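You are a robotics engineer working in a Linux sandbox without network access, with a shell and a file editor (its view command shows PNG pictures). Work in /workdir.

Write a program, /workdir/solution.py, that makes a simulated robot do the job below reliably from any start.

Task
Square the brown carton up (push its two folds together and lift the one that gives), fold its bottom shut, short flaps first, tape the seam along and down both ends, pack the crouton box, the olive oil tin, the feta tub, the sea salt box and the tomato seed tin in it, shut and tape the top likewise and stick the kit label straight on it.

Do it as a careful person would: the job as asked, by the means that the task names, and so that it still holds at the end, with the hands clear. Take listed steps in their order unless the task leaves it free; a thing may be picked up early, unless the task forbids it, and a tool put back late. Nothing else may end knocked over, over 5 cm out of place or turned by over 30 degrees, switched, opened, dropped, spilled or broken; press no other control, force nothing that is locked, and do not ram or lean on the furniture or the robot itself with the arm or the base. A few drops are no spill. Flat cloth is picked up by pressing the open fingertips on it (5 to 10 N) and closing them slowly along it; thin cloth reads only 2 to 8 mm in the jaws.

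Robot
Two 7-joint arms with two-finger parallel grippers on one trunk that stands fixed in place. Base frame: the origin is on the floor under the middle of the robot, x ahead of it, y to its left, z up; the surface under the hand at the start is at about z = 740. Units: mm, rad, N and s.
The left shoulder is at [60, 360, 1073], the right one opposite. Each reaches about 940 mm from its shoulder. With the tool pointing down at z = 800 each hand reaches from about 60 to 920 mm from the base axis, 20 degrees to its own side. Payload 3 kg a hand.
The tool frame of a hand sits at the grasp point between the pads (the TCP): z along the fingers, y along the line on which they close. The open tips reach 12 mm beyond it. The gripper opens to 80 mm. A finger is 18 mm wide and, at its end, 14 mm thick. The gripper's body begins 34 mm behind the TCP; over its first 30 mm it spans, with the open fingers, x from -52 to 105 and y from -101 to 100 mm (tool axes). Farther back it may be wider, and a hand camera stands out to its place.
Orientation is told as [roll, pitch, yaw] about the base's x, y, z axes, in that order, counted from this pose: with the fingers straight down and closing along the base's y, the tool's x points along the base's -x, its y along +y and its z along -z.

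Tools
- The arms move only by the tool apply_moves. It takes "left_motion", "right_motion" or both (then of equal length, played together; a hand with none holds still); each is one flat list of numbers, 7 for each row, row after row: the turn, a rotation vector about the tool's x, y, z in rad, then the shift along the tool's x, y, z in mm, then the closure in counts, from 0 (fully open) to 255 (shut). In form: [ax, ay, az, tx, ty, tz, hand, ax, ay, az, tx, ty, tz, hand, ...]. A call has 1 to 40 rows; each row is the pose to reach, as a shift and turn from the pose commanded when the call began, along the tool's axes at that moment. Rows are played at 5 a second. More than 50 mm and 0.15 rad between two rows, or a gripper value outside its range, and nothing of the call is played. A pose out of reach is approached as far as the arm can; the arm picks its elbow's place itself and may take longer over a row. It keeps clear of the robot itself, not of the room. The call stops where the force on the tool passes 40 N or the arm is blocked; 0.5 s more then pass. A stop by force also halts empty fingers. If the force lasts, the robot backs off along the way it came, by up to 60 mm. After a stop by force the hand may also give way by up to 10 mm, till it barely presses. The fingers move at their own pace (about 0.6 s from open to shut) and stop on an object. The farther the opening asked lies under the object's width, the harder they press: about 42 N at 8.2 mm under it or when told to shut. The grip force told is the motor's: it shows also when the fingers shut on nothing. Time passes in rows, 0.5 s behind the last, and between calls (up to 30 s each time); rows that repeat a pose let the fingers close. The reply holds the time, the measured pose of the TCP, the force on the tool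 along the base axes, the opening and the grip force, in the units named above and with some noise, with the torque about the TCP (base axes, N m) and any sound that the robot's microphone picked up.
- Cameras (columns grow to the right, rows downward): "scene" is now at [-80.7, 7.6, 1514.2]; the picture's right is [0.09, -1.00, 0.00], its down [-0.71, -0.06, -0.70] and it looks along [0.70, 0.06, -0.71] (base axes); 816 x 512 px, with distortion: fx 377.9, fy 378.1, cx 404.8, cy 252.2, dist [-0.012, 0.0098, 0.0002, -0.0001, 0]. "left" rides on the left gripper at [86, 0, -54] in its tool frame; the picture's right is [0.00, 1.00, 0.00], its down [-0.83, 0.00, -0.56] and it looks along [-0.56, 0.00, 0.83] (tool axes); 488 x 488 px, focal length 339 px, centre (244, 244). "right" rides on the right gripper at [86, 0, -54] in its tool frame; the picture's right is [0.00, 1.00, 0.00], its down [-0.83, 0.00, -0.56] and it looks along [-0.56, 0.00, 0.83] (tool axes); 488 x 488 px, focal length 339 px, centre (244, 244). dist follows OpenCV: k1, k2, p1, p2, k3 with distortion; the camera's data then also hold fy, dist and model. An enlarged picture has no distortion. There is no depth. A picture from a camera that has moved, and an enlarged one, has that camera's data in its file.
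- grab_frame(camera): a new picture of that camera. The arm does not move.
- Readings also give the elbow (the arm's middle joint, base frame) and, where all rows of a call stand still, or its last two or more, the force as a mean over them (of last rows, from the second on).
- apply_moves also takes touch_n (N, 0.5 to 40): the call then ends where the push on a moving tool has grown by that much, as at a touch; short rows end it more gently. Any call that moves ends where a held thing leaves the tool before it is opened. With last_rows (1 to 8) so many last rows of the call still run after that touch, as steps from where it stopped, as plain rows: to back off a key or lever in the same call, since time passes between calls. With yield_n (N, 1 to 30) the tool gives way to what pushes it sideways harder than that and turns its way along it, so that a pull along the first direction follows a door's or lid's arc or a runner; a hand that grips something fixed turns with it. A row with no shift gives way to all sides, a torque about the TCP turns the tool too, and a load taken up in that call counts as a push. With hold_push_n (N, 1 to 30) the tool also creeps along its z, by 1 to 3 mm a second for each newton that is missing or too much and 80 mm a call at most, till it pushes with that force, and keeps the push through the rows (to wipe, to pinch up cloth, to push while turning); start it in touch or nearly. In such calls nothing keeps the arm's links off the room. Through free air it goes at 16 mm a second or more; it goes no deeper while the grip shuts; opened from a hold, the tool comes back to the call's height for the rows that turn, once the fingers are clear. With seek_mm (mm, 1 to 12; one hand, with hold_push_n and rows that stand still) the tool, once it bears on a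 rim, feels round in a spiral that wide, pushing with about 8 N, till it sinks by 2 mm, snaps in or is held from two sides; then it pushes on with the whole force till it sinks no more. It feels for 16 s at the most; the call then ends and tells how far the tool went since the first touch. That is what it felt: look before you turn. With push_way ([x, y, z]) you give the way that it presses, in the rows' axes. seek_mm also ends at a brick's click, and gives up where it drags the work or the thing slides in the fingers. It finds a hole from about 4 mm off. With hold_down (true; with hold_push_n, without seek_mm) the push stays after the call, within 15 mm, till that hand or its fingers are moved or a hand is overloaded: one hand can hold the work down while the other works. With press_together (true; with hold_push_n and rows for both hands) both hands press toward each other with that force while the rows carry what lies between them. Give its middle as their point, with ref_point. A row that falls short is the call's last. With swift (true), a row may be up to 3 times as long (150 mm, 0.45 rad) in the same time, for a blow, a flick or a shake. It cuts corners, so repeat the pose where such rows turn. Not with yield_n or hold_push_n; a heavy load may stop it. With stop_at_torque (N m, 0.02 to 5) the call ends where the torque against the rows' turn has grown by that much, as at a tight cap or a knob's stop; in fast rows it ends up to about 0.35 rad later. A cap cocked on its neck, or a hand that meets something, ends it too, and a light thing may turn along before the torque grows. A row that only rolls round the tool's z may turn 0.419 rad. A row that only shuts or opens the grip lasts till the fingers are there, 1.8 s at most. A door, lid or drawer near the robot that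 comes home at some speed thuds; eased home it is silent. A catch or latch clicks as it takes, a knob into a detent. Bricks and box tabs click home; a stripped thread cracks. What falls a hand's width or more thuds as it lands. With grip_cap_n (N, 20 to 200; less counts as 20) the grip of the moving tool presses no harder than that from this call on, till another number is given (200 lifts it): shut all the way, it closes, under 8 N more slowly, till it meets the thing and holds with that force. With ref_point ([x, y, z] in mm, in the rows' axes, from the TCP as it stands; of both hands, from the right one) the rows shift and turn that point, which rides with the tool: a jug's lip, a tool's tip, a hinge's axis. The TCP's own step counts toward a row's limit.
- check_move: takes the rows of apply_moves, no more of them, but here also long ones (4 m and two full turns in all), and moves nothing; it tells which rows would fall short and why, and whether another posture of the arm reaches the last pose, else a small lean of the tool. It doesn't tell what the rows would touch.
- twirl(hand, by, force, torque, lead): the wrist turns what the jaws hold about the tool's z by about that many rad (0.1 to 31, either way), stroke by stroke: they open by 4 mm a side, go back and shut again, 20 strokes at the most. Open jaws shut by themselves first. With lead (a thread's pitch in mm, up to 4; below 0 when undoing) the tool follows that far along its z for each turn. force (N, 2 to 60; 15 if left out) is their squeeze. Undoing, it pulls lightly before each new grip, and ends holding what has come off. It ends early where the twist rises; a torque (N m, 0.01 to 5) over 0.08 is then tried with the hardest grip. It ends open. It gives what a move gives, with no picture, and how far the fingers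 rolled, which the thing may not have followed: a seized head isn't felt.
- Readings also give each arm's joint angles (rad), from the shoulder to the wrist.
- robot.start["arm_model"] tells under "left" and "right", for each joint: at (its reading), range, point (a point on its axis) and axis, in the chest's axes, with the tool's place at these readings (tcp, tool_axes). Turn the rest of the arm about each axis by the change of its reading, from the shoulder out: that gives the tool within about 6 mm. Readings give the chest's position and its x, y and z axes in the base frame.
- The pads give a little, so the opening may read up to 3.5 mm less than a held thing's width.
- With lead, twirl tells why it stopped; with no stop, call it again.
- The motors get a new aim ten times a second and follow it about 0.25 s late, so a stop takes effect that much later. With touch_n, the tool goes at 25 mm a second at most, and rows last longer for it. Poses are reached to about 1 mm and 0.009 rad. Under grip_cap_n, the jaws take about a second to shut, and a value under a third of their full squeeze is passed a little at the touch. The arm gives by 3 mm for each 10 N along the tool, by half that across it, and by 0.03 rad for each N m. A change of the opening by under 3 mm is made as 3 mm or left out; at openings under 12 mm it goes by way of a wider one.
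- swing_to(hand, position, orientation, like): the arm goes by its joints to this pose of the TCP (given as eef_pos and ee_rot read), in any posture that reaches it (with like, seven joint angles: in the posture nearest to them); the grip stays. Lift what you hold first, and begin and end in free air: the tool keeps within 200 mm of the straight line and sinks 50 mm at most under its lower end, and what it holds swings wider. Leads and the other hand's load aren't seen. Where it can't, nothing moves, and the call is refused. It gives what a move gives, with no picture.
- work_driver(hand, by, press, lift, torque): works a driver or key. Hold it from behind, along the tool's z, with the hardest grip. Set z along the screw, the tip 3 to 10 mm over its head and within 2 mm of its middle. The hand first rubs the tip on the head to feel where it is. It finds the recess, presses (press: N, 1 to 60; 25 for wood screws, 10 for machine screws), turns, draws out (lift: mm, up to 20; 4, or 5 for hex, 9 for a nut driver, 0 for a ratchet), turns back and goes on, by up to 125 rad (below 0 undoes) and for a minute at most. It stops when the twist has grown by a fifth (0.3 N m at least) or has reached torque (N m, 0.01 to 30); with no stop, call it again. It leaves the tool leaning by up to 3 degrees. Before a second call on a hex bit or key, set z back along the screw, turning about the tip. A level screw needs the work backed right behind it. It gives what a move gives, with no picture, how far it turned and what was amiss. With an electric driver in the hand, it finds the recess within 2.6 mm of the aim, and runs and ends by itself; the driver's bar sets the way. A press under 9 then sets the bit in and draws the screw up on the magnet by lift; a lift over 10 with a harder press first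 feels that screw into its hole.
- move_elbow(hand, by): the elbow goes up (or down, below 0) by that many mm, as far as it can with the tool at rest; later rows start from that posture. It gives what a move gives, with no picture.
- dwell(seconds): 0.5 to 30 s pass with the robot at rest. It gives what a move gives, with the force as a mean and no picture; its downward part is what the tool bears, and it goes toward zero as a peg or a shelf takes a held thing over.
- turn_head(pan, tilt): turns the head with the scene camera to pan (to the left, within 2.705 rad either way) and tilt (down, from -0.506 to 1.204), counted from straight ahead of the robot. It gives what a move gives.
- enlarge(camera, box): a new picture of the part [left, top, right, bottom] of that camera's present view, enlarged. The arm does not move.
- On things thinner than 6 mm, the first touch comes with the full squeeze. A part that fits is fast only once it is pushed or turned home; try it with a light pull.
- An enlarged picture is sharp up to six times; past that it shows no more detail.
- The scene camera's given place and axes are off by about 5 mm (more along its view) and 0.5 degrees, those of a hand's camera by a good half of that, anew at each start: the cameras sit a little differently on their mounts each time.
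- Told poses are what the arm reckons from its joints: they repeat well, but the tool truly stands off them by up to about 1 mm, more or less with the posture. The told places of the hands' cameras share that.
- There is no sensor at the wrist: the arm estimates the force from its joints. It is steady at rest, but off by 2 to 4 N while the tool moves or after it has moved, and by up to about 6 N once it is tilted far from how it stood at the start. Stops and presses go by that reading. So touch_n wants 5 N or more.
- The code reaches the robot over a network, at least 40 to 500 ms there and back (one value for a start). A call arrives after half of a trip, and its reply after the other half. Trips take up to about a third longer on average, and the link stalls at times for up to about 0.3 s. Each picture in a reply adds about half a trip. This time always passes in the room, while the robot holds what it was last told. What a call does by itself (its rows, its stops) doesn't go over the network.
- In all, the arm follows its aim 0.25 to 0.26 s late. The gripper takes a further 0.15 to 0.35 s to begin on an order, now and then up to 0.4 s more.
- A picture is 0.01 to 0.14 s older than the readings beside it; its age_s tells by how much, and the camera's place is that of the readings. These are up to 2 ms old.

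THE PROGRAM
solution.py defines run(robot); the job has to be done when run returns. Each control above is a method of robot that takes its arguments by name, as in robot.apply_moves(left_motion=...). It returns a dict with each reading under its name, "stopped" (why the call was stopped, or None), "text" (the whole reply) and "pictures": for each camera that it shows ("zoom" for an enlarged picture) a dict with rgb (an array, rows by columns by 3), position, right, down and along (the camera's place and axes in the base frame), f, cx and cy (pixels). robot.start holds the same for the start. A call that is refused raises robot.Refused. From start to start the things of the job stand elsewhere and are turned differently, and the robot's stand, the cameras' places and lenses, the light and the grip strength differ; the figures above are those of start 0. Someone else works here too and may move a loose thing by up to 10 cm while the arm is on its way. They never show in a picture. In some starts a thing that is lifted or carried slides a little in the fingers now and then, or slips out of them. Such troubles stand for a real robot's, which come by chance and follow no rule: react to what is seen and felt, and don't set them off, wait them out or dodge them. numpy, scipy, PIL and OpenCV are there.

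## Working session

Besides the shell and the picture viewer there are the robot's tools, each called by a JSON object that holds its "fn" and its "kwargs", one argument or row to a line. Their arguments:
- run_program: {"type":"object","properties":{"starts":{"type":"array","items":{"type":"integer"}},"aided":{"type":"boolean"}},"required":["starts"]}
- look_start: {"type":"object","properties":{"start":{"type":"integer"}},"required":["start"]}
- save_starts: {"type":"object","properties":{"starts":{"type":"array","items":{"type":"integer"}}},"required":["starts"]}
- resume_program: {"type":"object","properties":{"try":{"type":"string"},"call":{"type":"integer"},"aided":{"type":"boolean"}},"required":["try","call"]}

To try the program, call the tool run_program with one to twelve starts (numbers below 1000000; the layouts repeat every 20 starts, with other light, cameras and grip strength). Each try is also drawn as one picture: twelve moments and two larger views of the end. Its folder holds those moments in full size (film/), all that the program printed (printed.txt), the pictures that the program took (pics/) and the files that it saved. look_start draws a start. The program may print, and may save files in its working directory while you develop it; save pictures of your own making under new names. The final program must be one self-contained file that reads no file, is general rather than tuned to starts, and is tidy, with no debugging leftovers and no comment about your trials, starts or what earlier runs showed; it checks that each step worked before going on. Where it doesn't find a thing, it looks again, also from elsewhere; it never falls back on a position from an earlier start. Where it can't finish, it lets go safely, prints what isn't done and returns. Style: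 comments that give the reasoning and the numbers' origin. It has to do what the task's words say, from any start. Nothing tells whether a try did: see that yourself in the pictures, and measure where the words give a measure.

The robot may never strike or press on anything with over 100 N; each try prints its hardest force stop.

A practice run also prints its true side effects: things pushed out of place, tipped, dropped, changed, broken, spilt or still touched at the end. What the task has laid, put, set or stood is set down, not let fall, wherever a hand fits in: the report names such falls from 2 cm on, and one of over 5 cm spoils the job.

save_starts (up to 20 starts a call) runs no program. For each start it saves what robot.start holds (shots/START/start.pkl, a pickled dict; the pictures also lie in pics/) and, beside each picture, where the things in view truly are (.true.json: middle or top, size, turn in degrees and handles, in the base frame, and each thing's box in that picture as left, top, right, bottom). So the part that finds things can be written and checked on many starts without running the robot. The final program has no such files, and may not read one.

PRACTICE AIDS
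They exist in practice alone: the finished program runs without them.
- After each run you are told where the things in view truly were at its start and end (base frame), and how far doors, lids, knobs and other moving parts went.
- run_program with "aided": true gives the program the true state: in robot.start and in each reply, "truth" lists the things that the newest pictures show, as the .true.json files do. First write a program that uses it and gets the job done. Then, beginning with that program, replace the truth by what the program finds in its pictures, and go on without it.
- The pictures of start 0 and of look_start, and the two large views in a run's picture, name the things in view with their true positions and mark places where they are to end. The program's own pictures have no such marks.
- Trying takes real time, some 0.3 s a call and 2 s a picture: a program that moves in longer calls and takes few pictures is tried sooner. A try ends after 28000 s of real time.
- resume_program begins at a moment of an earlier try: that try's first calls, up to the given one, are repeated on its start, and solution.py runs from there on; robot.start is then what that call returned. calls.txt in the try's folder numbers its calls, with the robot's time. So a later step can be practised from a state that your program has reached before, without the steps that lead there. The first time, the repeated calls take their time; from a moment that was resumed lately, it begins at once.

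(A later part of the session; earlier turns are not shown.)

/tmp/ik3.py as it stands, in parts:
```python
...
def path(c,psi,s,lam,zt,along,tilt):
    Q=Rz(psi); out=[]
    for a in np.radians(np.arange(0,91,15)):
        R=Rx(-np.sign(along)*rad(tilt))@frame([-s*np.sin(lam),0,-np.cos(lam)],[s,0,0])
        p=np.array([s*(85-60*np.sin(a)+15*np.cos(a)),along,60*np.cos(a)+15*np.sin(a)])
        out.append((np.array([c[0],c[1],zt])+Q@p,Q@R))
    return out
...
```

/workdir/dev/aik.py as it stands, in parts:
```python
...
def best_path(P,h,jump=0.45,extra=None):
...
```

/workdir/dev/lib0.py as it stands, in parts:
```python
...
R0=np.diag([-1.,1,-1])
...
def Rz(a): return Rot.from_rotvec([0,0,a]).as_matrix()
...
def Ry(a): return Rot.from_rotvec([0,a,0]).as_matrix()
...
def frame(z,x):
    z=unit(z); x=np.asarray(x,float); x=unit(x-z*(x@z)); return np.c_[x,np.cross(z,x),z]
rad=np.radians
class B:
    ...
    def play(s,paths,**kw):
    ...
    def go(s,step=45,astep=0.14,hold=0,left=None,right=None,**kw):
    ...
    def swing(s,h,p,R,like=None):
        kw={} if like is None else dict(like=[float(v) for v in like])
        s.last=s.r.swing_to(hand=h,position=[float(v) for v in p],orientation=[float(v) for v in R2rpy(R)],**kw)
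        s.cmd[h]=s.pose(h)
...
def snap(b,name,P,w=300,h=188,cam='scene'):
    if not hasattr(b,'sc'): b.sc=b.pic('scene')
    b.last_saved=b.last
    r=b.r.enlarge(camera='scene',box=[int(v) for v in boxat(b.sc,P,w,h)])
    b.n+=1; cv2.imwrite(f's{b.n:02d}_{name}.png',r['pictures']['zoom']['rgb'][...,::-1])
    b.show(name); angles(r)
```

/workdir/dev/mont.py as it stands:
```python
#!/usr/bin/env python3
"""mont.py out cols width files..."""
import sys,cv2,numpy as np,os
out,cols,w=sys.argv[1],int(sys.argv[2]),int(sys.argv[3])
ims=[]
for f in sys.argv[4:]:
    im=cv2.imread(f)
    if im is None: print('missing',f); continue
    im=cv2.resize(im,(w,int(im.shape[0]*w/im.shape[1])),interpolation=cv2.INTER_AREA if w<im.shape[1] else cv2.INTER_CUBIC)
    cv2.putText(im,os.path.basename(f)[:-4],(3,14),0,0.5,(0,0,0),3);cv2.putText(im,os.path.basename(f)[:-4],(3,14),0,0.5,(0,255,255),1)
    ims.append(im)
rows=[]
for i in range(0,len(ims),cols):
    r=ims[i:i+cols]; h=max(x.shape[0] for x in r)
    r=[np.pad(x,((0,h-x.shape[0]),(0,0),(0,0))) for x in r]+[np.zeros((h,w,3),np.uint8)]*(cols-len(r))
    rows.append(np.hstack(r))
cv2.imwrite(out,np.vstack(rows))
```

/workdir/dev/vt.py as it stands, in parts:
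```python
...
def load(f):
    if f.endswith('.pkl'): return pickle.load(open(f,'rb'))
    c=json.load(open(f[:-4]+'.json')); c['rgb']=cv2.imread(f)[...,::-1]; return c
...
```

```bash
cd /workdir; ls runs/017_start4 runs/020_start4; cat runs/017_start4/printed.txt | tail -30; cat dev/e16.py; cat dev/e8.py; cat dev/aik.py
```

```text
runs/017_start4:
calls.txt
film
film.png
pics
printed.txt
s01_grip.png
s02_sq.png
s03_open.png
s04_pre.png
s05_30.png
s06_60.png
s07_90.png
s08_back.png
s09_wait.png
solution.py

runs/020_start4:
calls.txt
film
film.png
pics
printed.txt
s01_pre.png
s02_30.png
s03_60.png
s04_90.png
s05_94.png
s06_back.png
solution.py
grip t 46.9 l:466 34 991 F 1 1 1 o3 r:372 -191 991 F 0 -0 -3 o3
     C 334 -63 876 y-113 t90; bw=77; lw=103; rw=103
sq t 50.7 l:358 26 991 F 0 1 -0 o3 r:481 -185 991 F 0 0 -1 o3
     C 345 -123 877 y-60 t90; bw=90; lw=90; rw=90
open t 53.4 l:358 25 1045 F 0 -0 1 o42 r:480 -185 1045 F -0 0 0 o42
     C 345 -123 876 y-60 t90; bw=90; lw=90; rw=90
pre t 56.1 l:357 81 982 F -2 -2 1 o0 r:527 -214 983 F 0 -3 -1 o0
     C 345 -123 876 y-60 t90; lw=90; rw=90
30 t 58.8 l:389 26 983 F -4 3 0 o0 r:496 -160 984 F 4 -7 -3 o0
     C 353 -119 877 y-60 t85; bw=90; lbf=33; lw=90; rbf=34; rw=90
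60 t 61.1 l:403 1 968 F -5 2 4 o0 r:482 -135 970 F 4 -5 1 o0
     C 347 -123 876 y-59 t90; bw=91; lbf=58; lw=89; rbf=59; rw=89
90 t 63.4 l:412 -14 943 F -3 2 4 o0 r:473 -119 944 F 2 -4 2 o0
     C 347 -123 876 y-59 t90; bw=91; fbf=-1; lbf=89; lw=89; rbf=88; rw=89
back t 67.7 l:378 45 984 F -2 -3 1 o0 r:507 -179 985 F -0 -1 -3 o0
     C 347 -123 876 y-59 t90; bw=91; fbf=-1; lbf=46; lw=89; rbf=45; rw=89
wait t 78.4 l:378 45 984 F -2 -3 1 o0 r:507 -179 985 F -0 -1 -3 o0
     C 347 -123 876 y-59 t90; bw=91; fbf=-1; lbf=46; lw=89; rbf=45; rw=89
def run(robot):
    b=B(robot); Z=np.array([0,0,1.])
    C=[419,-80,900]
    def pl(S,name=None,hold=2):
        S=S+S[-1:]*hold
        b.play({'left':[s[0] for s in S],'right':[s[1] for s in S]})
        if name: snap(b,name,C,300,188)
    Q=Rz(rad(31)); O=np.array([422,-80,876+46.5])
    W=lambda p,R,g=255:(O+Q@np.array(p,float),Q@R,g)
    Q=Rz(rad(34)); O=np.array([410,-57.5,922.5])
    b.go(left=([480,150,1120],Rz(rad(-60))@R0))
    def push(a,r=60,gap=0,lam=25):
        out=[]; a=rad(a); la=rad(lam)
        for s,al in ((1,20),(-1,-20)):
            d=np.array([-s*np.sin(a),0,np.cos(a)]); n=np.array([s*np.cos(a),0,np.sin(a)])
            R=frame([-s*np.sin(la),0,-np.cos(la)],[s,0,0])
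            sup=-(R[:,2]@n)*8+abs(R[:,0]@n)*5+4
            out.append(W(np.array([s*85,al,4])+d*r+n*(3.5+sup+gap),R))
        return out
    l,r=push(0,gap=30); pl([((l[0]+90*Z,)+l[1:],(r[0]+90*Z,)+r[1:]),(l,r)],'pre')
    pl([push(0,gap=10)]+[push(a) for a in np.arange(0,31,5)],'30')
    pl([push(a,np.interp(a,[30,90],[60,52])) for a in np.arange(35,61,5)],'60')
    pl([push(a,np.interp(a,[30,90],[60,52])) for a in np.arange(65,91,5)],'90')
    pl([push(a,52) for a in (92,94)],'94')
    pl([push(a) for a in np.arange(85,9,-10)],'back')
def run(robot):
    b=B(robot)
    G0=Rz(rad(2)); O=np.array([594.7,-449.7,769.])
    gp=np.array([-173.6,34.8,0])
    b.go(right=([420,-421,900],G0@R0,0))
    b.go(right=(O+G0@gp,G0@R0,100),step=20,hold=2)
    b.go(right=(None,None,255),hold=4)
    def gun(o,lean):
        a=np.array([np.sin(lean),0,-np.cos(lean)]); k=np.array([0,-1,0.]); G=np.c_[a,np.cross(k,a),k]
        return np.array(o)+G@gp,G@R0,255
    b.go(right=([420,-421,800],None),step=8)
    Y=-170
    p,R=campose(np.array([450,130,900.]),[450,Y,770],[0,0,1])
    b.go(left=(p+[0,0,100],R)); b.go(left=(p,R))
    def v(n):
        b.show(n); print('     T',b.last['right_torque'],[l for l in b.last['text'].split('\n') if 'sound' in l or 'hear' in l]); b.n+=1; b.zoom('left',[94,160,394,330],f's{b.n:02d}_{n}')
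    b.go(right=([420,-421,1050],None))
    b.go(right=(None,Rz(rad(-90))@R0))
    b.go(right=gun([530,Y,860],rad(0)),hold=3)
    b.go(right=gun([530,Y,775],rad(0)),step=20)
    b.go(right=gun([530,Y,745],rad(0)),step=2,touch_n=6); v('touch')
    z=(b.cmd['right'][0]-gun([0,0,0],0)[0])[2]; print('z',z)
    b.go(right=gun([530,Y,z-1.5],rad(0)),step=2,hold=2); v('press')
    for x in (510,480): b.go(right=gun([x,Y,z-1.5],rad(0)),step=5,hold=2); v(f'x{x}')
    b.go(right=gun([480,Y,z-1.5],rad(-38)),step=5,astep=0.04,hold=2); v('lean')
    b.go(right=gun([440,Y,z-1.5],rad(-38)),step=5,astep=0.04,hold=2); v('lean440')
    b.go(right=gun([400,Y,z-1.5],rad(20)),step=5,astep=0.04,hold=2); v('lean400')
    b.go(right=gun([390,Y,z+20],rad(0)),step=4,hold=2); v('up20')
    b.go(right=gun([370,Y,z+30],rad(-20)),step=4,astep=0.04,hold=2); v('up30')
    b.go(right=gun([360,Y,z+40],rad(-45)),step=4,astep=0.04,hold=2); v('l45')
    b.go(right=gun([360,Y,z+130],rad(0)),step=10,hold=2); v('end')
    snap(b,'scene',[450,Y,760],150,94)
import numpy as np
from scipy.spatial.transform import Rotation as Rot
# zero configuration in the base frame axes, shoulder at origin
LIM=np.array([[-2.86,2.86],[-1.73,1.73],[-2.86,2.86],[0.1,3.04],[-2.86,2.86],[-0.58,3.12],[-3.65,2.08]])
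def rz(a):
    c,s=np.cos(a),np.sin(a); o=np.zeros(np.shape(a)+(3,3)); o[...,0,0]=c;o[...,1,1]=c;o[...,0,1]=-s;o[...,1,0]=s;o[...,2,2]=1; return o
def ry(a):
    c,s=np.cos(a),np.sin(a); o=np.zeros(np.shape(a)+(3,3)); o[...,0,0]=c;o[...,2,2]=c;o[...,0,2]=s;o[...,2,0]=-s;o[...,1,1]=1; return o
UP=np.array([82.5,0,316.]); FORE=np.array([-82.5,0,384.]); HAND=np.array([-88,0,207.1])
SH={'left':np.array([60,360,1073.]),'right':np.array([60,-360,1073.])}
S0=SH['right']; MIR={'left':np.diag([1.,-1,1]),'right':np.eye(3)}
def frames(q):
    q=np.asarray(q); R3=rz(q[...,0])@ry(q[...,1])@rz(q[...,2]); R4=R3@ry(q[...,3]); R5=R4@rz(q[...,4]); R6=R5@ry(q[...,5]); R7=R6@rz(q[...,6])
    return R3,R4,R5,R6,R7
def fk(q,h):
    R3,R4,R5,R6,R7=frames(q); M=MIR[h]
    return M@(S0+R3@UP+R4@FORE+R6@HAND),M@R7@M
def ik(p,R,h,q7):
    """all solutions for each q7: array (4,len(q7),7), nan where none"""
    M=MIR[h]; R6=M@R@M@rz(-q7); w=M@p-S0-R6@HAND; d2=(w*w).sum(-1)
    lu,lf=np.linalg.norm(UP),np.linalg.norm(FORE)
    with np.errstate(invalid='ignore'):
        q4=np.arccos((d2-lu*lu-lf*lf)/(2*lu*lf))+np.arctan2(UP[0],UP[2])-np.arctan2(FORE[0],FORE[2])
        u=FORE+np.einsum('nji,j->ni',ry(q4),UP); v=np.einsum('nji,nj->ni',R6,w); out=[]
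        for sg in (1,-1):
            mx=sg*np.sqrt(u[:,0]**2-v[:,1]**2)
            q5=np.arctan2(0,u[:,0])-np.arctan2(v[:,1],mx)
            q6=np.arctan2(mx,u[:,2])-np.arctan2(v[:,0],v[:,2])
            R3=R6@ry(-q6)@rz(-q5)@ry(-q4)
            for s2 in (1,-1):
                q2=s2*np.arccos(np.clip(R3[:,2,2],-1,1)); q1=np.arctan2(s2*R3[:,1,2],s2*R3[:,0,2]); q3=np.arctan2(s2*R3[:,2,1],-s2*R3[:,2,0])
                q=np.stack([q1,q2,q3,q4,q5,q6,q7],-1); mid=LIM.mean(1); out.append((q-mid+np.pi)%(2*np.pi)-np.pi+mid)
    return np.array(out)
def margin(q): return np.nan_to_num(np.minimum(q-LIM[:,0],LIM[:,1]-q).min(-1),nan=-9)
def spheres(q,h):
    R3,R4,R5,R6,R7=frames(q); S=S0; E=S+R3@UP; W=E+R4@FORE; o=[]
    sd=1
    for t in (120,190,250): o.append((S+R3@np.array([0,0,t]),62))
    for t in (-55,55): o.append((E+R3@np.array([0,t,0]),58))
    for t in (290,230): o.append((W+R5@np.array([0,0,-t]),60))
    for y,t,r in ((35,170,52),(80,120,42),(80,70,42),(40,0,54),(76,0,54)): o.append((W+R5@np.array([0,sd*y,-t]),r))
    o.append((W,50))
    for t in (-30,3,35,70): o.append((W+R6@np.array([-88,0,t]),48))
    return np.stack([a for a,r in o],-2)@MIR[h],np.array([r for a,r in o])
Q7=np.arange(-3.6,2.08,0.04)
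def cands(p,R,h,extra=None):
    q=ik(p,R,h,Q7).reshape(-1,7); m=margin(q); k=m>0; q,m=q[k],m[k]
    if len(q):
        C,r=spheres(q,h)
        clr=np.minimum((C[...,2]-r-800).min(-1),(np.hypot(C[...,0]+110,C[...,1])-r-90).min(-1))
        clr=np.minimum(clr,(np.hypot(*(C[:,10:,:2]-SH[h][:2]).transpose(2,0,1))-r[10:]-70+np.maximum(0,C[:,10:,2]-1130)).min(-1))
        if extra: clr=np.minimum(clr,extra(C,r))
        m=np.minimum(m,clr/100)
    return q,m
def best_path(P,h,jump=0.45,extra=None):
    q,m=cands(*P[0],h,extra); hist=[(q,None)]
    for p,R in P[1:]:
        q2,m2=cands(p,R,h,extra)
        if not len(q) or not len(q2): return -1,None
        D=np.abs(q2[:,None]-q[None]).max(-1); S=np.where(D<jump,m[None]-D*1e-3,-2); j=S.argmax(1)
        m=np.minimum(m2,S.max(1))+m2*1e-3; q=q2; hist.append((q,j))
    i=m.argmax(); Q=[]
    for q,j in hist[::-1]:
        Q.append(q[i]); i=j[i] if j is not None else 0
    return m.max(),np.array(Q[::-1])
if __name__=='__main__':
    import pickle,sys; sys.path.insert(0,'/workdir/dev'); from lib0 import *
    for s in (0,4,9):
        st=pickle.load(open(f'/workdir/shots/{s}/start.pkl','rb'))
        for h in ('left','right'):
            q=np.array(st[h+'_joint angles']); p,R=fk(q,h)
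            print(np.round(p-st[h+'_eef_pos'],1),np.round(Rot.from_matrix(R.T@rpy2R(st[h+'_ee_rot'])).as_rotvec(),3),np.nanmin(np.abs(ik(p,R,h,q[6:])-q).max(-1)))
```

View /workdir/runs/017_start4/s03_open.png

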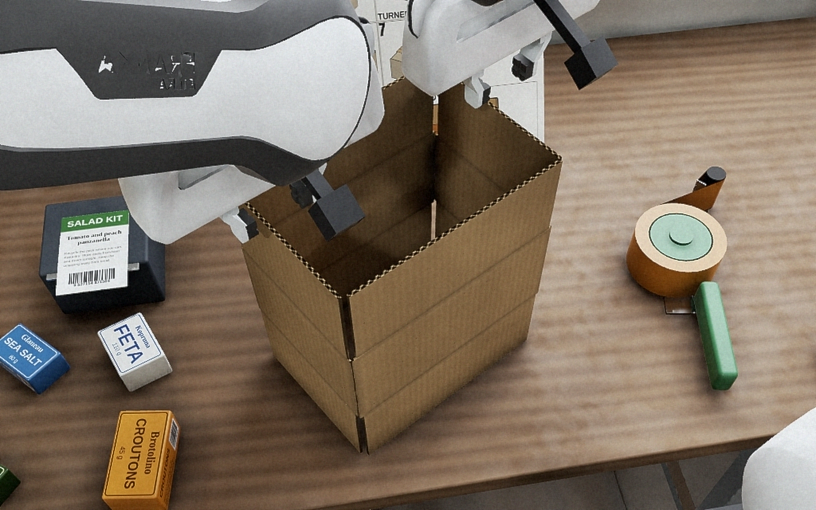

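View /workdir/start0/pics/000_scene.png

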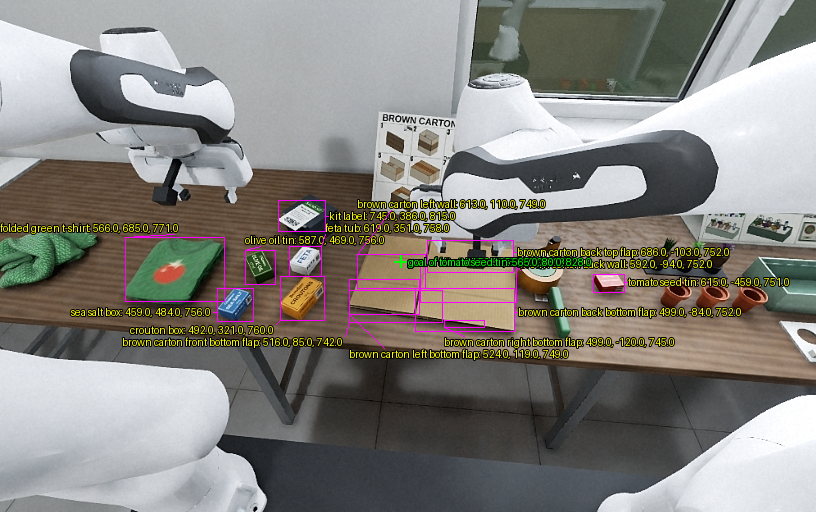

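```bash
cd /workdir; python3 -c "
import json
T=json.load(open('shots/4/pics/000_scene.true.json'))
T=T.get('things',T) if isinstance(T,dict) else T
for t in T: print({k:v for k,v in t.items() if k!='box'})
" | cut -c1-330; tail -12 runs/020_start4/printed.txt; tail -12 runs/018_start4/printed.txt
```

```text
{'name': 'crouton box', 'centre': [308.0, 208.0, 760.0], 'size': [100.0, 54.0, 40.0], 'yaw': 171.0, 'tilt': 0, 'foot_top_z': [740.0, 780.0]}
{'name': 'brown carton inside', 'top': [374.0, 5.0, 828.0], 'size': [228.0, 158.0], 'yaw': -90.0}
{'name': 'olive oil tin', 'centre': [323.0, 390.0, 756.0], 'size': [90.0, 50.0, 32.0], 'yaw': 52.0, 'tilt': 0, 'foot_top_z': [740.0, 772.0]}
{'name': 'feta tub', 'centre': [449.0, 220.0, 758.0], 'size': [70.0, 52.0, 36.0], 'yaw': -157.0, 'tilt': 0, 'foot_top_z': [740.0, 776.0]}
{'name': 'sea salt box', 'centre': [461.0, 337.0, 756.0], 'size': [70.0, 46.0, 32.0], 'yaw': -136.0, 'tilt': 0, 'foot_top_z': [740.0, 772.0]}
{'name': 'tomato seed tin', 'centre': [303.0, -574.0, 751.0], 'size': [60.0, 42.0, 22.0], 'yaw': -4.0, 'tilt': 0, 'foot_top_z': [740.0, 762.0]}
{'name': 'kit label', 'centre': [554.0, 250.0, 815.0], 'size': [76.0, 114.0, 0.0], 'yaw': -90.0, 'tilt': 0, 'foot_top_z': [814.0, 816.0]}
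{'name': 'leaflet', 'centre': [793.0, -110.0, 873.0], 'size': [420.0, 193.0, 265.0], 'yaw': -90.0, 'tilt': 0, 'foot_top_z': [740.0, 1005.0]}
{'name': 'brown carton back top flap', 'centre': [513.0, -165.0, 752.0], 'handles': [[548.0, -165.0, 752.0]], 'moves': 'turns', 'axis': [0.0, 1.0, 0.0], 'pivot': [470.0, -165.0, 752.0], 'now': 0.0, 'shut_open': [90.0, 0.0]}
{'name': 'label feeder', 'centre': [580.0, 250.0, 777.0], 'size': [120.0, 118.0, 75.0], 'yaw': -90.0, 'tilt': 0, 'foot_top_z': [740.0, 815.0]}
{'name': 'brown carton back wall', 'centre': [419.0, -165.0, 752.0], 'moves': 'turns', 'axis': [-1.0, 0.0, 0.0], 'pivot': [419.0, -285.0, 750.0], 'now': 178.0, 'shut_open': [90.0, 0.0]}
{'name': 'brown carton front top flap', 'centre': [513.0, 5.0, 742.0], 'handles': [[548.0, 5.0, 742.0]], 'moves': 'turns', 'axis': [0.0, -1.0, 0.0], 'pivot': [470.0, 5.0, 742.0], 'now': 0.0, 'shut_open': [90.0, 0.0]}
{'name': 'brown carton left top flap', 'centre': [509.0, 40.0, 749.0], 'handles': [[544.0, 40.0, 749.0]], 'moves': 'turns', 'axis': [0.0, 1.0, -0.03], 'pivot': [466.0, 40.0, 749.0], 'now': 0.0, 'shut_open': [90.0, 0.0]}
{'name': 'brown carton left wall', 'centre': [419.0, 40.0, 749.0], 'moves': 'turns', 'axis': [-1.0, 0.0, 0.0], 'pivot': [419.0, -45.0, 750.0], 'now': 2.0, 'shut_open': [90.0, 0.0]}
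{'name': 'green tape gun', 'centre': [448.0, -406.0, 769.0], 'size': [307.0, 125.0, 58.0], 'yaw': 2.0, 'tilt': 0, 'foot_top_z': [740.0, 798.0], 'handles': [[355.0, -427.0, 769.0]]}
{'name': 'brown carton back bottom flap', 'centre': [325.0, -165.0, 752.0], 'handles': [[290.0, -204.0, 752.0]], 'moves': 'turns', 'axis': [0.0, -1.0, 0.0], 'pivot': [368.0, -165.0, 752.0], 'now': 0.0, 'shut_open': [90.0, 0.0]}
STOP stopped in row 2 (right hand): the force on the tool passed its limit at 50 N (the reading
60 t 108.5 l:482 18 996 F 3 2 2 o0 r:354 -127 987 F -4 -1 3 o0
     C 352 -110 876 y-46 t90; bbf=6; bw=90; fbf=6; lbf=69; lw=90; rbf=72; rw=90
STOP stopped in row 2 (right hand): the force on the tool passed its limit at 64 N (the reading
90 t 109.5 l:480 20 990 F 6 5 -0 o0 r:356 -130 980 F -6 -6 0 o0
     C 353 -111 876 y-43 t90; bbf=7; bw=90; fbf=6; ftf=1; lbf=69; lw=90; rbf=72; rw=90
STOP stopped in row 2 (right hand): the force on the tool passed its limit at 58 N (the reading
94 t 110.5 l:480 20 984 F 4 4 1 o0 r:356 -131 977 F -3 -5 1 o0
     C 352 -111 876 y-43 t90; bbf=6; bw=90; fbf=6; ftf=1; lbf=69; lw=90; rbf=72; rw=90
STOP stopped in row 2 (right hand): the force on the tool passed its limit at 51 N (the reading
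back t 111.6 l:478 21 979 F 4 5 4 o0 r:357 -133 976 F -3 -2 2 o0
     C 352 -112 876 y-43 t90; bbf=7; bw=90; fbf=6; lbf=69; lw=90; rbf=72; rw=90
pre t 101.0 l:423 79 1086 F 1 0 0 o0 r:405 -221 1091 F 1 -0 1 o0
     C 337 -104 876 y-56 t90; bw=92; fbf=-1; lbf=69; lw=88; rbf=72; rw=88
30 t 103.7 l:372 112 1080 F -0 -0 1 o0 r:458 -190 1083 F 2 1 0 o0
     C 337 -104 876 y-56 t90; bw=92; fbf=-1; lbf=69; lw=88; rbf=72; rw=88
60 t 106.8 l:351 122 1058 F 1 -1 1 o0 r:477 -180 1061 F 1 2 -0 o0
     C 337 -104 876 y-56 t90; bw=92; fbf=-1; lbf=69; lw=88; rbf=72; rw=88
90 t 109.1 l:342 122 1033 F -1 -1 -1 o0 r:484 -176 1035 F -0 0 1 o0
     C 337 -104 876 y-56 t90; bw=92; fbf=-1; lbf=69; lw=88; rbf=72; rw=88
94 t 110.7 l:341 122 1029 F 0 -1 -0 o0 r:484 -176 1031 F 0 2 -0 o0
     C 337 -104 876 y-56 t90; bw=92; fbf=-1; lbf=69; lw=88; rbf=72; rw=88
back t 113.4 l:385 104 1083 F -1 0 0 o0 r:445 -199 1087 F -1 1 -0 o0
     C 337 -104 876 y-56 t90; bw=92; fbf=-1; lbf=69; lw=88; rbf=72; rw=88
```

```bash
cd /workdir; cat > /tmp/t1.py <<'E'
import sys; sys.path.insert(0,'/workdir/dev')
from lib0 import *; from aik import *
def h8(s,f,a,roll,tau=25):
    t=rad(tau); R=frame([0,-s*np.cos(t),-np.sin(t)],[0,-s*np.sin(t),np.cos(t)])
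    p=np.array([f*86.75,s*(120-21+5),12])
    H=np.array([f*85,0,4]); Q=Ry(-f*rad(roll))
    return H+Q@(p-H),Q@R
for c in ((419,-80),(500,0),(560,80),(600,-100),(520,120)):
  for z in (922.5,835):
    for psi in (0,15,30):
        o=[]
        for f in (1,-1):
            for h,s in (('left',1),('right',-1)):
                Q=Rz(rad(psi)); P=[]
                for r in (0,10,20,30,40):
                    p,R=h8(s,f,0,r); P.append((np.array([*c,z])+Q@p,Q@R))
                m,q=best_path(P,h); o.append('%5.2f'%m)
        print(c,z,psi,*o)
E
python3 /tmp/t1.py
```

```text
(419, -80) 922.5 0  0.68  0.45  0.32  0.06
(419, -80) 922.5 15  0.33  0.64  0.28  0.32
(419, -80) 922.5 30 -1.00  0.87 -1.00  0.61
(419, -80) 835 0  0.43  0.43  0.42  0.16
(419, -80) 835 15  0.31  0.43  0.27  0.38
(419, -80) 835 30 -1.00  0.43 -1.00  0.43
(500, 0) 922.5 0  0.75  0.75  0.35  0.35
(500, 0) 922.5 15  0.65  0.94  0.32  0.56
(500, 0) 922.5 30  0.22  1.04  0.22  0.85
(500, 0) 835 0  0.43  0.43  0.43  0.43
(500, 0) 835 15  0.43  0.43  0.42  0.43
(500, 0) 835 30  0.21  0.43  0.14  0.43
(560, 80) 922.5 0  0.88  1.04  0.49  0.62
(560, 80) 922.5 15  0.73  1.02  0.33  0.72
(560, 80) 922.5 30  0.53  0.77  0.34  0.80
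(560, 80) 835 0  0.43  0.43  0.43  0.43
(560, 80) 835 15  0.43  0.43  0.43  0.43
(560, 80) 835 30  0.43  0.43  0.42  0.43
(600, -100) 922.5 0  0.98  1.03  0.68  0.62
(600, -100) 922.5 15  0.67  0.98  0.74  0.90
(600, -100) 922.5 30  0.15  0.73  0.27  0.92
(600, -100) 835 0  0.43  0.43  0.43  0.43
(600, -100) 835 15  0.43  0.43  0.43  0.43
(600, -100) 835 30  0.09  0.43  0.15  0.43
(520, 120) 922.5 0  0.75  1.00  0.38  0.60
(520, 120) 922.5 15  0.59  1.08  0.18  0.72
(520, 120) 922.5 30  0.49  0.86  0.28  0.80
(520, 120) 835 0  0.43  0.43  0.43  0.43
(520, 120) 835 15  0.43  0.43  0.28  0.43
(520, 120) 835 30  0.43  0.43  0.29  0.43
```

```bash
cd /workdir; cat >> dev/lib0.py <<'E'
def prep(b,h,P,lift=130,back=0):
    "swing to above the first pose of P in the posture that suits the whole path"
    p,R=P[0][:2]; pre=p+[0,0,lift]-R[:,2]*back
    m,Q=best_path([(pre,R),((pre+p)/2,R)]+[x[:2] for x in P],h)
    print('prep',h,'%.2f'%m)
    b.swing(h,pre,R,Q[0])
E
sed '/^if __name__/,$d' dev/aik.py > dev/aik_lib.py
cat > dev/e17.py <<'E'
def run(robot):
    b=B(robot); Z=np.array([0,0,1.])
    C=[480,-60,900]
    def pl(S,name=None,hold=2):
        S=S+S[-1:]*hold
        b.play({'left':[s[0] for s in S],'right':[s[1] for s in S]})
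        if name: snap(b,name,C,300,188)
    def two(c,psi,z,g):
        Q=Rz(rad(psi)); u=Q@[0,121.75,0]; c=np.array([*c,z])
        return (c+u,Q@R0,g),(c-u,Q@R0,g)
    c=(480,-60); psi=12
    pl([two((419,-80),30,1000,255),two(c,psi,1000,255),two(c,psi,995,255),two(c,psi,991,255)])
    pl([two(c,psi,991,120)]*3+[two(c,psi,1100,120)],'open')
    Q=Rz(rad(psi)); O=np.array([*c,922.5]); f=1; tau=rad(25)
    def h8(a,r,g,roll=0,gap=0):
        out=[]; a=rad(a)
        for s in (1,-1):
            R=frame([0,-s*np.cos(tau),-np.sin(tau)],[0,-s*np.sin(tau),np.cos(tau)])
            d=np.array([0,-s*np.sin(a),np.cos(a)]); n=np.array([0,s*np.cos(a),np.sin(a)])
            cs=[R@[x,0,7.5] for x in (-4.5,4.5)]
            k=min(v@n for v in cs)
            p=np.array([f*86.75,s*120,0])+d*r+n*(3.5+4.5+gap)-cs[0]+n*(cs[0]@n-k)
            H=np.array([f*85,0,4]); Qr=Ry(-f*rad(roll))
            out.append((O+Q@(H+Qr@(p-H)),Q@Qr@R,g))
        return out
    G=178
    S=[h8(0,35,G,gap=30),h8(0,35,G,gap=5),h8(20,35,G),h8(50,30,G),h8(85,21,G),h8(85,21,G,40)]
    prep(b,'left',[s[0] for s in S],110,40); prep(b,'right',[s[1] for s in S],110,40)
    pl([h8(0,35,G,gap=30)],'pre')
    pl([h8(0,35,G,gap=8)]+[h8(a,35,G) for a in np.arange(0,26,5)],'25')
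    pl([h8(25,35,232)]*2)
    pl([h8(a,np.interp(a,[25,85],[35,21]),232) for a in np.arange(30,86,5)],'85')
    pl([h8(85,21,255)]*2,'grip')
    pl([h8(85,21,255,r) for r in np.arange(0,21,4)],'r20')
    pl([h8(85,21,255,r) for r in np.arange(24,41,4)],'r40')
E
cat dev/lib0.py dev/aik_lib.py dev/e17.py > solution.py
```

```text
(no output)
```

{"fn": "resume_program", "kwargs": {
  "try": "runs/017_start4",
  "call": 30,
  "aided": true
}}

```text
start 4: the program ran to its end; ended at 79 s after 19 calls; force stops 0; side effects: kit carton left bottom is still touched; kit carton back bottom is still touched; kit carton right bottom is still touched; picture: runs/021_start4/film.png
truly, at the start (base frame, mm): crouton box middle [308.0, 208.0, 760.0], turned 171.0 degrees; brown carton inside top [374.0, 5.0, 828.0], turned -90.0 degrees; olive oil tin middle [323.0, 390.0, 756.0], turned 52.0 degrees; feta tub middle [449.0, 220.0, 758.0], turned -157.0 degrees; sea salt box middle [461.0, 337.0, 756.0], turned -136.0 degrees; tomato seed tin middle [303.0, -574.0, 751.0], turned -4.0 degrees; kit label middle [554.0, 250.0, 815.0], turned -90.0 degrees; leaflet middle [793.0, -110.0, 873.0], turned -90.0 degrees; brown carton back top flap middle [513.0, -165.0, 752.0], turned to 0.0 degrees (shut 90.0, open 0.0); label feeder middle [580.0, 250.0, 777.0], turned -90.0 degrees; brown carton back wall middle [419.0, -165.0, 752.0], turned to 178.0 degrees (shut 90.0, open 0.0); brown carton front top flap middle [513.0, 5.0, 742.0], turned to 0.0 degrees (shut 90.0, open 0.0); brown carton left top flap middle [509.0, 40.0, 749.0], turned to 0.0 degrees (shut 90.0, open 0.0); brown carton left wall middle [419.0, 40.0, 749.0], turned to 2.0 degrees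 (shut 90.0, open 0.0); green tape gun middle [448.0, -406.0, 769.0], turned 2.0 degrees; brown carton back bottom flap middle [325.0, -165.0, 752.0], turned to 0.0 degrees (shut 90.0, open 0.0)
truly, at the end (base frame, mm): brown carton middle [396.0, -77.0, 876.0], turned -78.0 degrees; crouton box middle [307.0, 209.0, 760.0], turned 171.0 degrees; brown carton inside top [480.0, -58.0, 921.0], turned -78.0 degrees; olive oil tin middle [323.0, 390.0, 756.0], turned 52.0 degrees; feta tub middle [449.0, 220.0, 758.0], turned -157.0 degrees; sea salt box middle [461.0, 337.0, 756.0], turned -136.0 degrees; tomato seed tin middle [303.0, -574.0, 751.0], turned -4.0 degrees; kit label middle [554.0, 250.0, 815.0], turned -90.0 degrees; brown carton right bottom flap middle [498.0, -136.0, 917.0], turned to 98.5 degrees (shut 90.0, open 0.0); brown carton left bottom flap middle [463.0, 19.0, 913.0], turned to 103.1 degrees (shut 90.0, open 0.0); brown carton right wall middle [506.0, -178.0, 877.0], turned to 89.4 degrees (shut 90.0, open 0.0); brown carton left wall middle [455.0, 60.0, 876.0], turned to 89.4 degrees (shut 90.0, open 0.0); brown carton back bottom flap middle [541.0, -47.0, 962.0], turned to 36.2 degrees (shut 90.0, open 0.0); brown carton back wall middle [566.0, -42.0, 877.0], turned to 90.6 degrees (shut 90.0, open 0.0); brown carton left top flap middle [455.0, 60.0, 787.0], turned to 0.0 degrees (shut 90.0, open 0.0); brown carton right top flap middle [506.0, -178.0, 787.0], turned to -0.0 degrees (shut 90.0, open 0.0)
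truly, parts that move: brown carton back top flap turns from 90 (shut) to 0 (open) degrees: 0 at the start, -0.4 to 0.2 on the way, 0.2 at the end; brown carton back wall turns from 90 (shut) to 0 (open) degrees: 178 at the start, 76.7 to 178 on the way, 90.6 at the end; brown carton front top flap turns from 90 (shut) to 0 (open) degrees: 0 at the start, 0 to 0 on the way, 0 at the end; brown carton left top flap turns from 90 (shut) to 0 (open) degrees: 0 at the start, 0 to 0 on the way, 0 at the end; brown carton left wall turns from 90 (shut) to 0 (open) degrees: 2 at the start, 2 to 103.3 on the way, 89.4 at the end; brown carton back bottom flap turns from 90 (shut) to 0 (open) degrees: 0 at the start, 0 to 36.2 on the way, 36.2 at the end; brown carton right bottom flap turns from 90 (shut) to 0 (open) degrees: -0 at the start, -0 to 98.5 on the way, 98.5 at the end; brown carton left bottom flap turns from 90 (shut) to 0 (open) degrees: 0 at the start, 0 to 103.1 on the way, 103.1 at the end
open t 55.7 l:455 58 1101 F 0 -1 -1 o42 r:505 -180 1100 F 1 1 -1 o42
     C 395 -77 876 y-78 t90; bw=90; lw=90; rw=90
prep left -2.00
prep right 0.43
pre t 65.0 l:530 121 965 F -2 -1 2 o24 r:600 -205 965 F 1 -5 -2 o24
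     C 395 -77 876 y-78 t90; bw=90; lw=90; rw=90
25 t 67.5 l:540 75 966 F -4 4 2 o24 r:590 -159 967 F 2 -10 -0 o24
     C 396 -77 876 y-78 t90; bw=90; lbf=22; lw=90; rbf=23; rw=90
85 t 72.8 l:544 61 942 F -4 -1 11 o7 r:587 -145 944 F 1 -3 9 o7
     C 395 -77 876 y-78 t90; bw=90; lbf=80; lw=90; rbf=77; rw=90
grip t 74.9 l:544 60 942 F -6 -1 10 o3 r:587 -144 943 F 2 -4 7 o3
     C 395 -77 876 y-78 t90; bw=91; lbf=80; lw=89; rbf=78; rw=89
r20 t 77.2 l:539 60 942 F -2 -2 8 o3 r:582 -145 942 F 2 -2 6 o3
     C 396 -77 876 y-78 t90; bbf=19; bw=91; lbf=90; lw=89; rbf=87; rw=89
r40 t 79.3 l:535 59 940 F -2 -3 11 o3 r:578 -146 940 F 2 -5 8 o4
     C 396 -77 876 y-78 t90; bbf=36; bw=91; lbf=103; lw=89; rbf=98; rw=89
```

```bash
cd /workdir; python3 dev/mont.py /tmp/m.png 2 700 runs/021_start4/s02*.png runs/021_start4/s04*.png runs/021_start4/s06*.png runs/021_start4/s07*.png; tail -3 runs/021_start4/calls.txt
```

```text
47 77.3 s enlarge
48 79.3 s apply_moves
49 79.4 s enlarge
```

View /tmp/m.png

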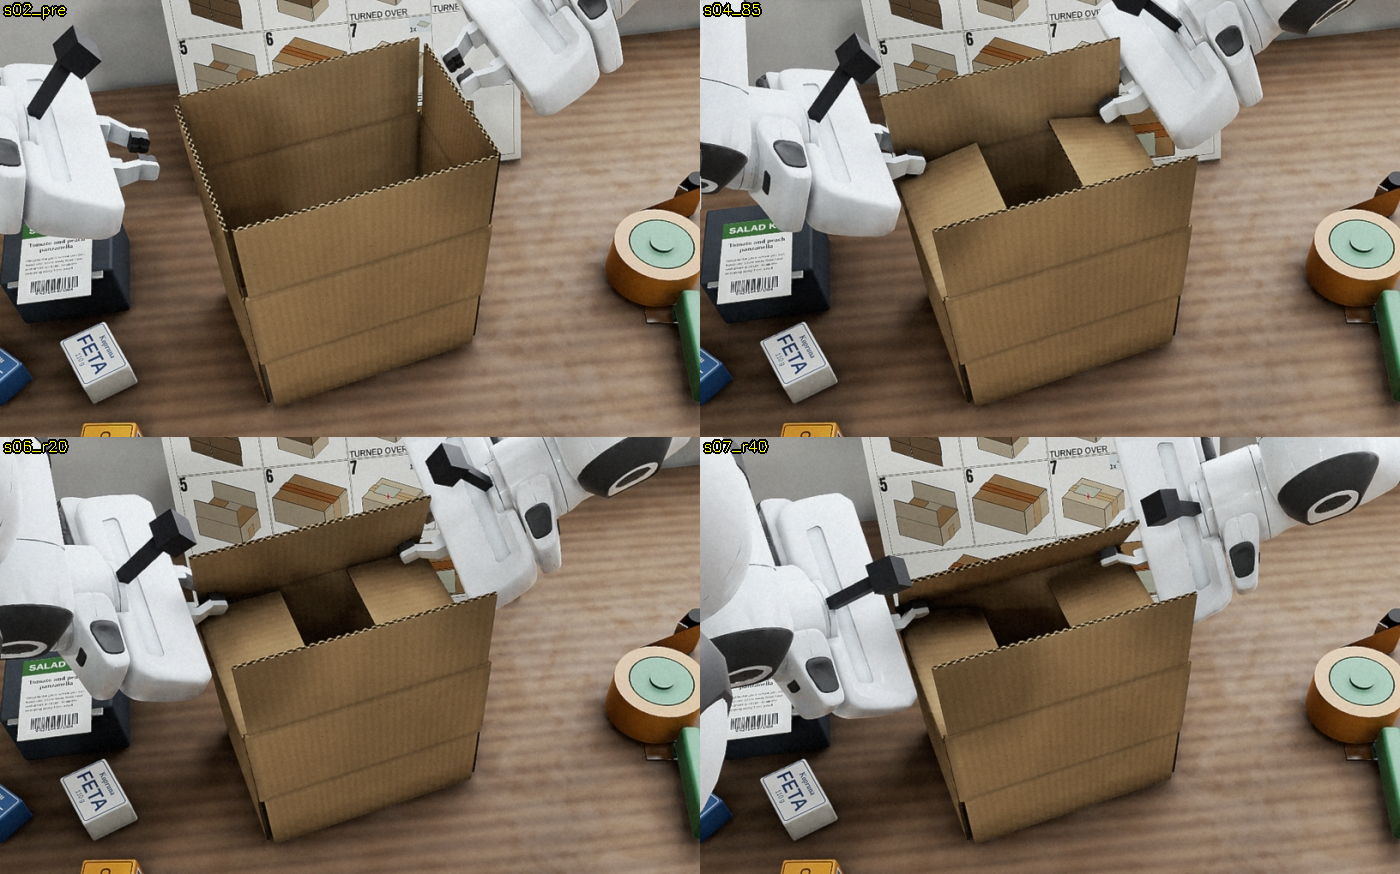

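```bash
cd /workdir
cat > dev/e18.py <<'E'
def run(robot):
    b=B(robot); Z=np.array([0,0,1.]); b.g={'left':255,'right':255}
    C=[480,-60,900]
    def pl(S,name=None,hold=2):
        b.play({h:P+P[-1:]*hold for h,P in S.items()})
        if name: snap(b,name,C,300,188)
    c=(480,-58.5); psi=12
    Q=Rz(rad(psi)); O=np.array([*c,922.5]); f=1; tau=rad(25)
    def h8(s,g,roll=0,out=0,up=0,a=85,r=21):
        a=rad(a)
        R=frame([0,-s*np.cos(tau),-np.sin(tau)],[0,-s*np.sin(tau),np.cos(tau)])
        d=np.array([0,-s*np.sin(a),np.cos(a)]); n=np.array([0,s*np.cos(a),np.sin(a)])
        p=np.array([f*86.75,s*120,up])+d*r+n*(3.5+4.5)-R@[-4.5,0,7.5]-R[:,2]*out
        H=np.array([f*85,0,4]); Qr=Ry(-f*rad(roll))
        return O+Q@(H+Qr@(p-H)),Q@Qr@R,g
    pl({h:[h8(s,255,r) for r in (43,46)] for h,s in (('left',1),('right',-1))},'r46')
    pl({'left':[h8(1,222,46)]*3+[h8(1,222,46,o) for o in (5,10,20,35,60)]},'lout')
    def push(s,al,a,r=58,gap=0,lam=20):
        a=rad(a); la=rad(lam)
        d=np.array([-s*np.sin(a),0,np.cos(a)]); n=np.array([s*np.cos(a),0,np.sin(a)])
        R=frame([-s*np.sin(la),0,-np.cos(la)],[s,0,0])
        sup=-(R[:,2]@n)*7.5+abs(R[:,0]@n)*4.5+4.5
        return O+Q@(np.array([s*85,al,4])+d*r+n*(3.5+sup+gap)),Q@R,255
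    P=[push(-1,50,0,gap=25),push(-1,50,0,gap=6)]+[push(-1,50,a) for a in np.arange(0,91,5)]
    p,R,g=b.cmd['left']+(222,); b.go(left=(p+[0,0,130],R))
    prep(b,'left',P,110)
    pl({'left':P[:10]},'n35'); pl({'left':P[10:14]},'n55'); pl({'left':P[14:]+[push(-1,50,90,gap=-2)]},'n90')
    pl({'right':[h8(-1,222,46)]*3+[h8(-1,222,46,o) for o in (5,10,20,35,60)]},'rout')
    P=[push(1,-50,10,gap=30),push(1,-50,10,gap=6)]+[push(1,-50,a) for a in np.arange(10,91,5)]
    p,R=b.cmd['right']; b.go(right=(p+[0,0,130],R))
    prep(b,'right',P,110)
    pl({'right':P[:10]},'f45'); pl({'right':P[10:]+[push(1,-50,90,gap=-2)]},'f90')
    pl({h:[push(s,al,a) for a in np.arange(85,19,-5)] for h,s,al in (('left',-1,50),('right',1,-50))},'back')
E
cat dev/lib0.py dev/aik_lib.py dev/e18.py > solution.py
```

```text
(no output)
```

{"fn": "resume_program", "kwargs": {
  "try": "runs/021_start4",
  "call": 48,
  "aided": true
}}

```text
start 4: the program ran to its end; ended at 99 s after 16 calls; force stops 3, the hardest at 54 N; side effects: none; picture: runs/022_start4/film.png
truly, at the start (base frame, mm): crouton box middle [308.0, 208.0, 760.0], turned 171.0 degrees; brown carton inside top [374.0, 5.0, 828.0], turned -90.0 degrees; olive oil tin middle [323.0, 390.0, 756.0], turned 52.0 degrees; feta tub middle [449.0, 220.0, 758.0], turned -157.0 degrees; sea salt box middle [461.0, 337.0, 756.0], turned -136.0 degrees; tomato seed tin middle [303.0, -574.0, 751.0], turned -4.0 degrees; kit label middle [554.0, 250.0, 815.0], turned -90.0 degrees; leaflet middle [793.0, -110.0, 873.0], turned -90.0 degrees; brown carton back top flap middle [513.0, -165.0, 752.0], turned to 0.0 degrees (shut 90.0, open 0.0); label feeder middle [580.0, 250.0, 777.0], turned -90.0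 degrees; brown carton back wall middle [419.0, -165.0, 752.0], turned to 178.0 degrees (shut 90.0, open 0.0); brown carton front top flap middle [513.0, 5.0, 742.0], turned to 0.0 degrees (shut 90.0, open 0.0); brown carton left top flap middle [509.0, 40.0, 749.0], turned to 0.0 degrees (shut 90.0, open 0.0); brown carton left wall middle [419.0, 40.0, 749.0], turned to 2.0 degrees (shut 90.0, open 0.0); green tape gun middle [448.0, -406.0, 769.0], turned 2.0 degrees; brown carton back bottom flap middle [325.0, -165.0, 752.0], turned to 0.0 degrees (shut 90.0, open 0.0)
truly, at the end (base frame, mm): brown carton middle [469.0, -132.0, 876.0], turned -86.0 degrees; crouton box middle [307.0, 209.0, 760.0], turned 171.0 degrees; brown carton inside top [556.0, -126.0, 921.0], turned -86.0 degrees; olive oil tin middle [323.0, 390.0, 756.0], turned 52.0 degrees; feta tub middle [449.0, 220.0, 758.0], turned -157.0 degrees; sea salt box middle [461.0, 337.0, 756.0], turned -136.0 degrees; tomato seed tin middle [303.0, -574.0, 751.0], turned -4.0 degrees; kit label middle [554.0, 250.0, 815.0], turned -90.0 degrees; brown carton front bottom flap middle [461.0, -132.0, 969.0], turned to -11.3 degrees (shut 90.0, open 0.0); brown carton back bottom flap middle [631.0, -127.0, 969.0], turned to 15.7 degrees (shut 90.0, open 0.0); brown carton right bottom flap middle [563.0, -207.0, 925.0], turned to 87.9 degrees (shut 90.0, open 0.0); brown carton left bottom flap middle [549.0, -49.0, 935.0], turned to 73.9 degrees (shut 90.0, open 0.0); brown carton right wall middle [564.0, -250.0, 876.0], turned to 87.9 degrees (shut 90.0, open 0.0); brown carton left wall middle [548.0, -7.0, 876.0], turned to 87.9 degrees (shut 90.0, open 0.0); brown carton back wall middle [643.0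, -126.0, 876.0], turned to 92.1 degrees (shut 90.0, open 0.0); brown carton front top flap middle [470.0, -131.0, 783.0], turned to 0.6 degrees (shut 90.0, open 0.0)
truly, parts that move: brown carton back top flap turns from 90 (shut) to 0 (open) degrees: 0 at the start, -1 to 0.1 on the way, 0 at the end; brown carton back wall turns from 90 (shut) to 0 (open) degrees: 178 at the start, 89.8 to 178 on the way, 92.1 at the end; brown carton front top flap turns from 90 (shut) to 0 (open) degrees: 0 at the start, 0 to 0.6 on the way, 0.6 at the end; brown carton left top flap turns from 90 (shut) to 0 (open) degrees: 0 at the start, 0 to 0 on the way, 0 at the end; brown carton left wall turns from 90 (shut) to 0 (open) degrees: 2 at the start, 2 to 90.2 on the way, 87.9 at the end; brown carton back bottom flap turns from 90 (shut) to 0 (open) degrees: 0 at the start, 0 to 40.2 on the way, 15.7 at the end; brown carton left bottom flap turns from 90 (shut) to 0 (open) degrees: 0.3 at the start, 0.2 to 106.2 on the way, 73.9 at the end; brown carton right bottom flap turns from 90 (shut) to 0 (open) degrees: 0.1 at the start, 0.1 to 105.3 on the way, 87.9 at the end
r46 t 80.8 l:534 60 940 F -2 -8 25 o4 r:578 -145 941 F 3 -4 19 o4
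     C 396 -77 876 y-78 t90; bbf=38; bw=90; lbf=106; lw=90; rbf=105; rw=90
lout t 84.0 l:503 109 950 F -3 -5 3 o10 r:578 -144 941 F -0 -5 21 o4
     C 394 -78 880 y-77 t90; bbf=38; bw=90; lbf=86; lw=90; rbf=105; rw=90
prep left 0.59
STOP stopped in row 4 (left hand): the force on the tool passed its limit at 43 N (the readings
n35 t 91.9 l:347 -35 1024 F -2 0 2 o10 r:578 -145 942 F 2 -3 4 o4
     C 394 -78 879 y-76 t89; bbf=40; bw=91; fbf=-16; lbf=85; rbf=102; rw=89
STOP stopped in row 2 (left hand): the force on the tool passed its limit at 54 N (the readings
n55 t 93.0 l:366 -31 1023 F -0 -2 5 o0 r:581 -147 943 F 0 -2 1 o4
     C 398 -79 876 y-76 t89; bbf=40; bw=91; fbf=-9; lbf=85; rbf=101; rw=89
STOP stopped in row 2 (left hand): the force on the tool passed its limit at 50 N (the readings
n90 t 94.1 l:376 -29 1025 F -1 -2 6 o0 r:582 -147 943 F 1 -3 -1 o3
     C 400 -80 876 y-77 t89; bbf=40; bw=91; fbf=-3; lbf=85; lw=89; rbf=100; rw=89
rout t 97.2 l:377 -29 1024 F 1 -1 1 o0 r:575 -204 964 F 0 -1 -1 o10
     C 410 -104 876 y-86 t84; bbf=18; bw=92; fbf=-11; lbf=76; lw=88; rbf=90; rw=88
SHORT ['right'] [[-0.02, -0.01, 0.01, 2.25, 1.34, 1.28, 0.14]] ['stops so far: 3, the hardest at 54 N']
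```

```bash
cd /workdir; python3 dev/mont.py /tmp/m.png 2 700 runs/022_start4/s02*.png runs/022_start4/s03*.png runs/022_start4/s05*.png runs/022_start4/s06*.png; tail -17 runs/022_start4/calls.txt
```

```text
48 79.4 s apply_moves
49 80.8 s apply_moves
50 80.8 s grab_frame
51 81.0 s enlarge
52 84.0 s apply_moves
53 84.1 s enlarge
54 85.4 s apply_moves
55 90.7 s swing_to
56 91.9 s apply_moves
57 92.0 s enlarge
58 93.0 s apply_moves
59 93.1 s enlarge
60 94.1 s apply_moves
61 94.1 s enlarge
62 97.2 s apply_moves
63 97.2 s enlarge
64 98.5 s apply_moves
```

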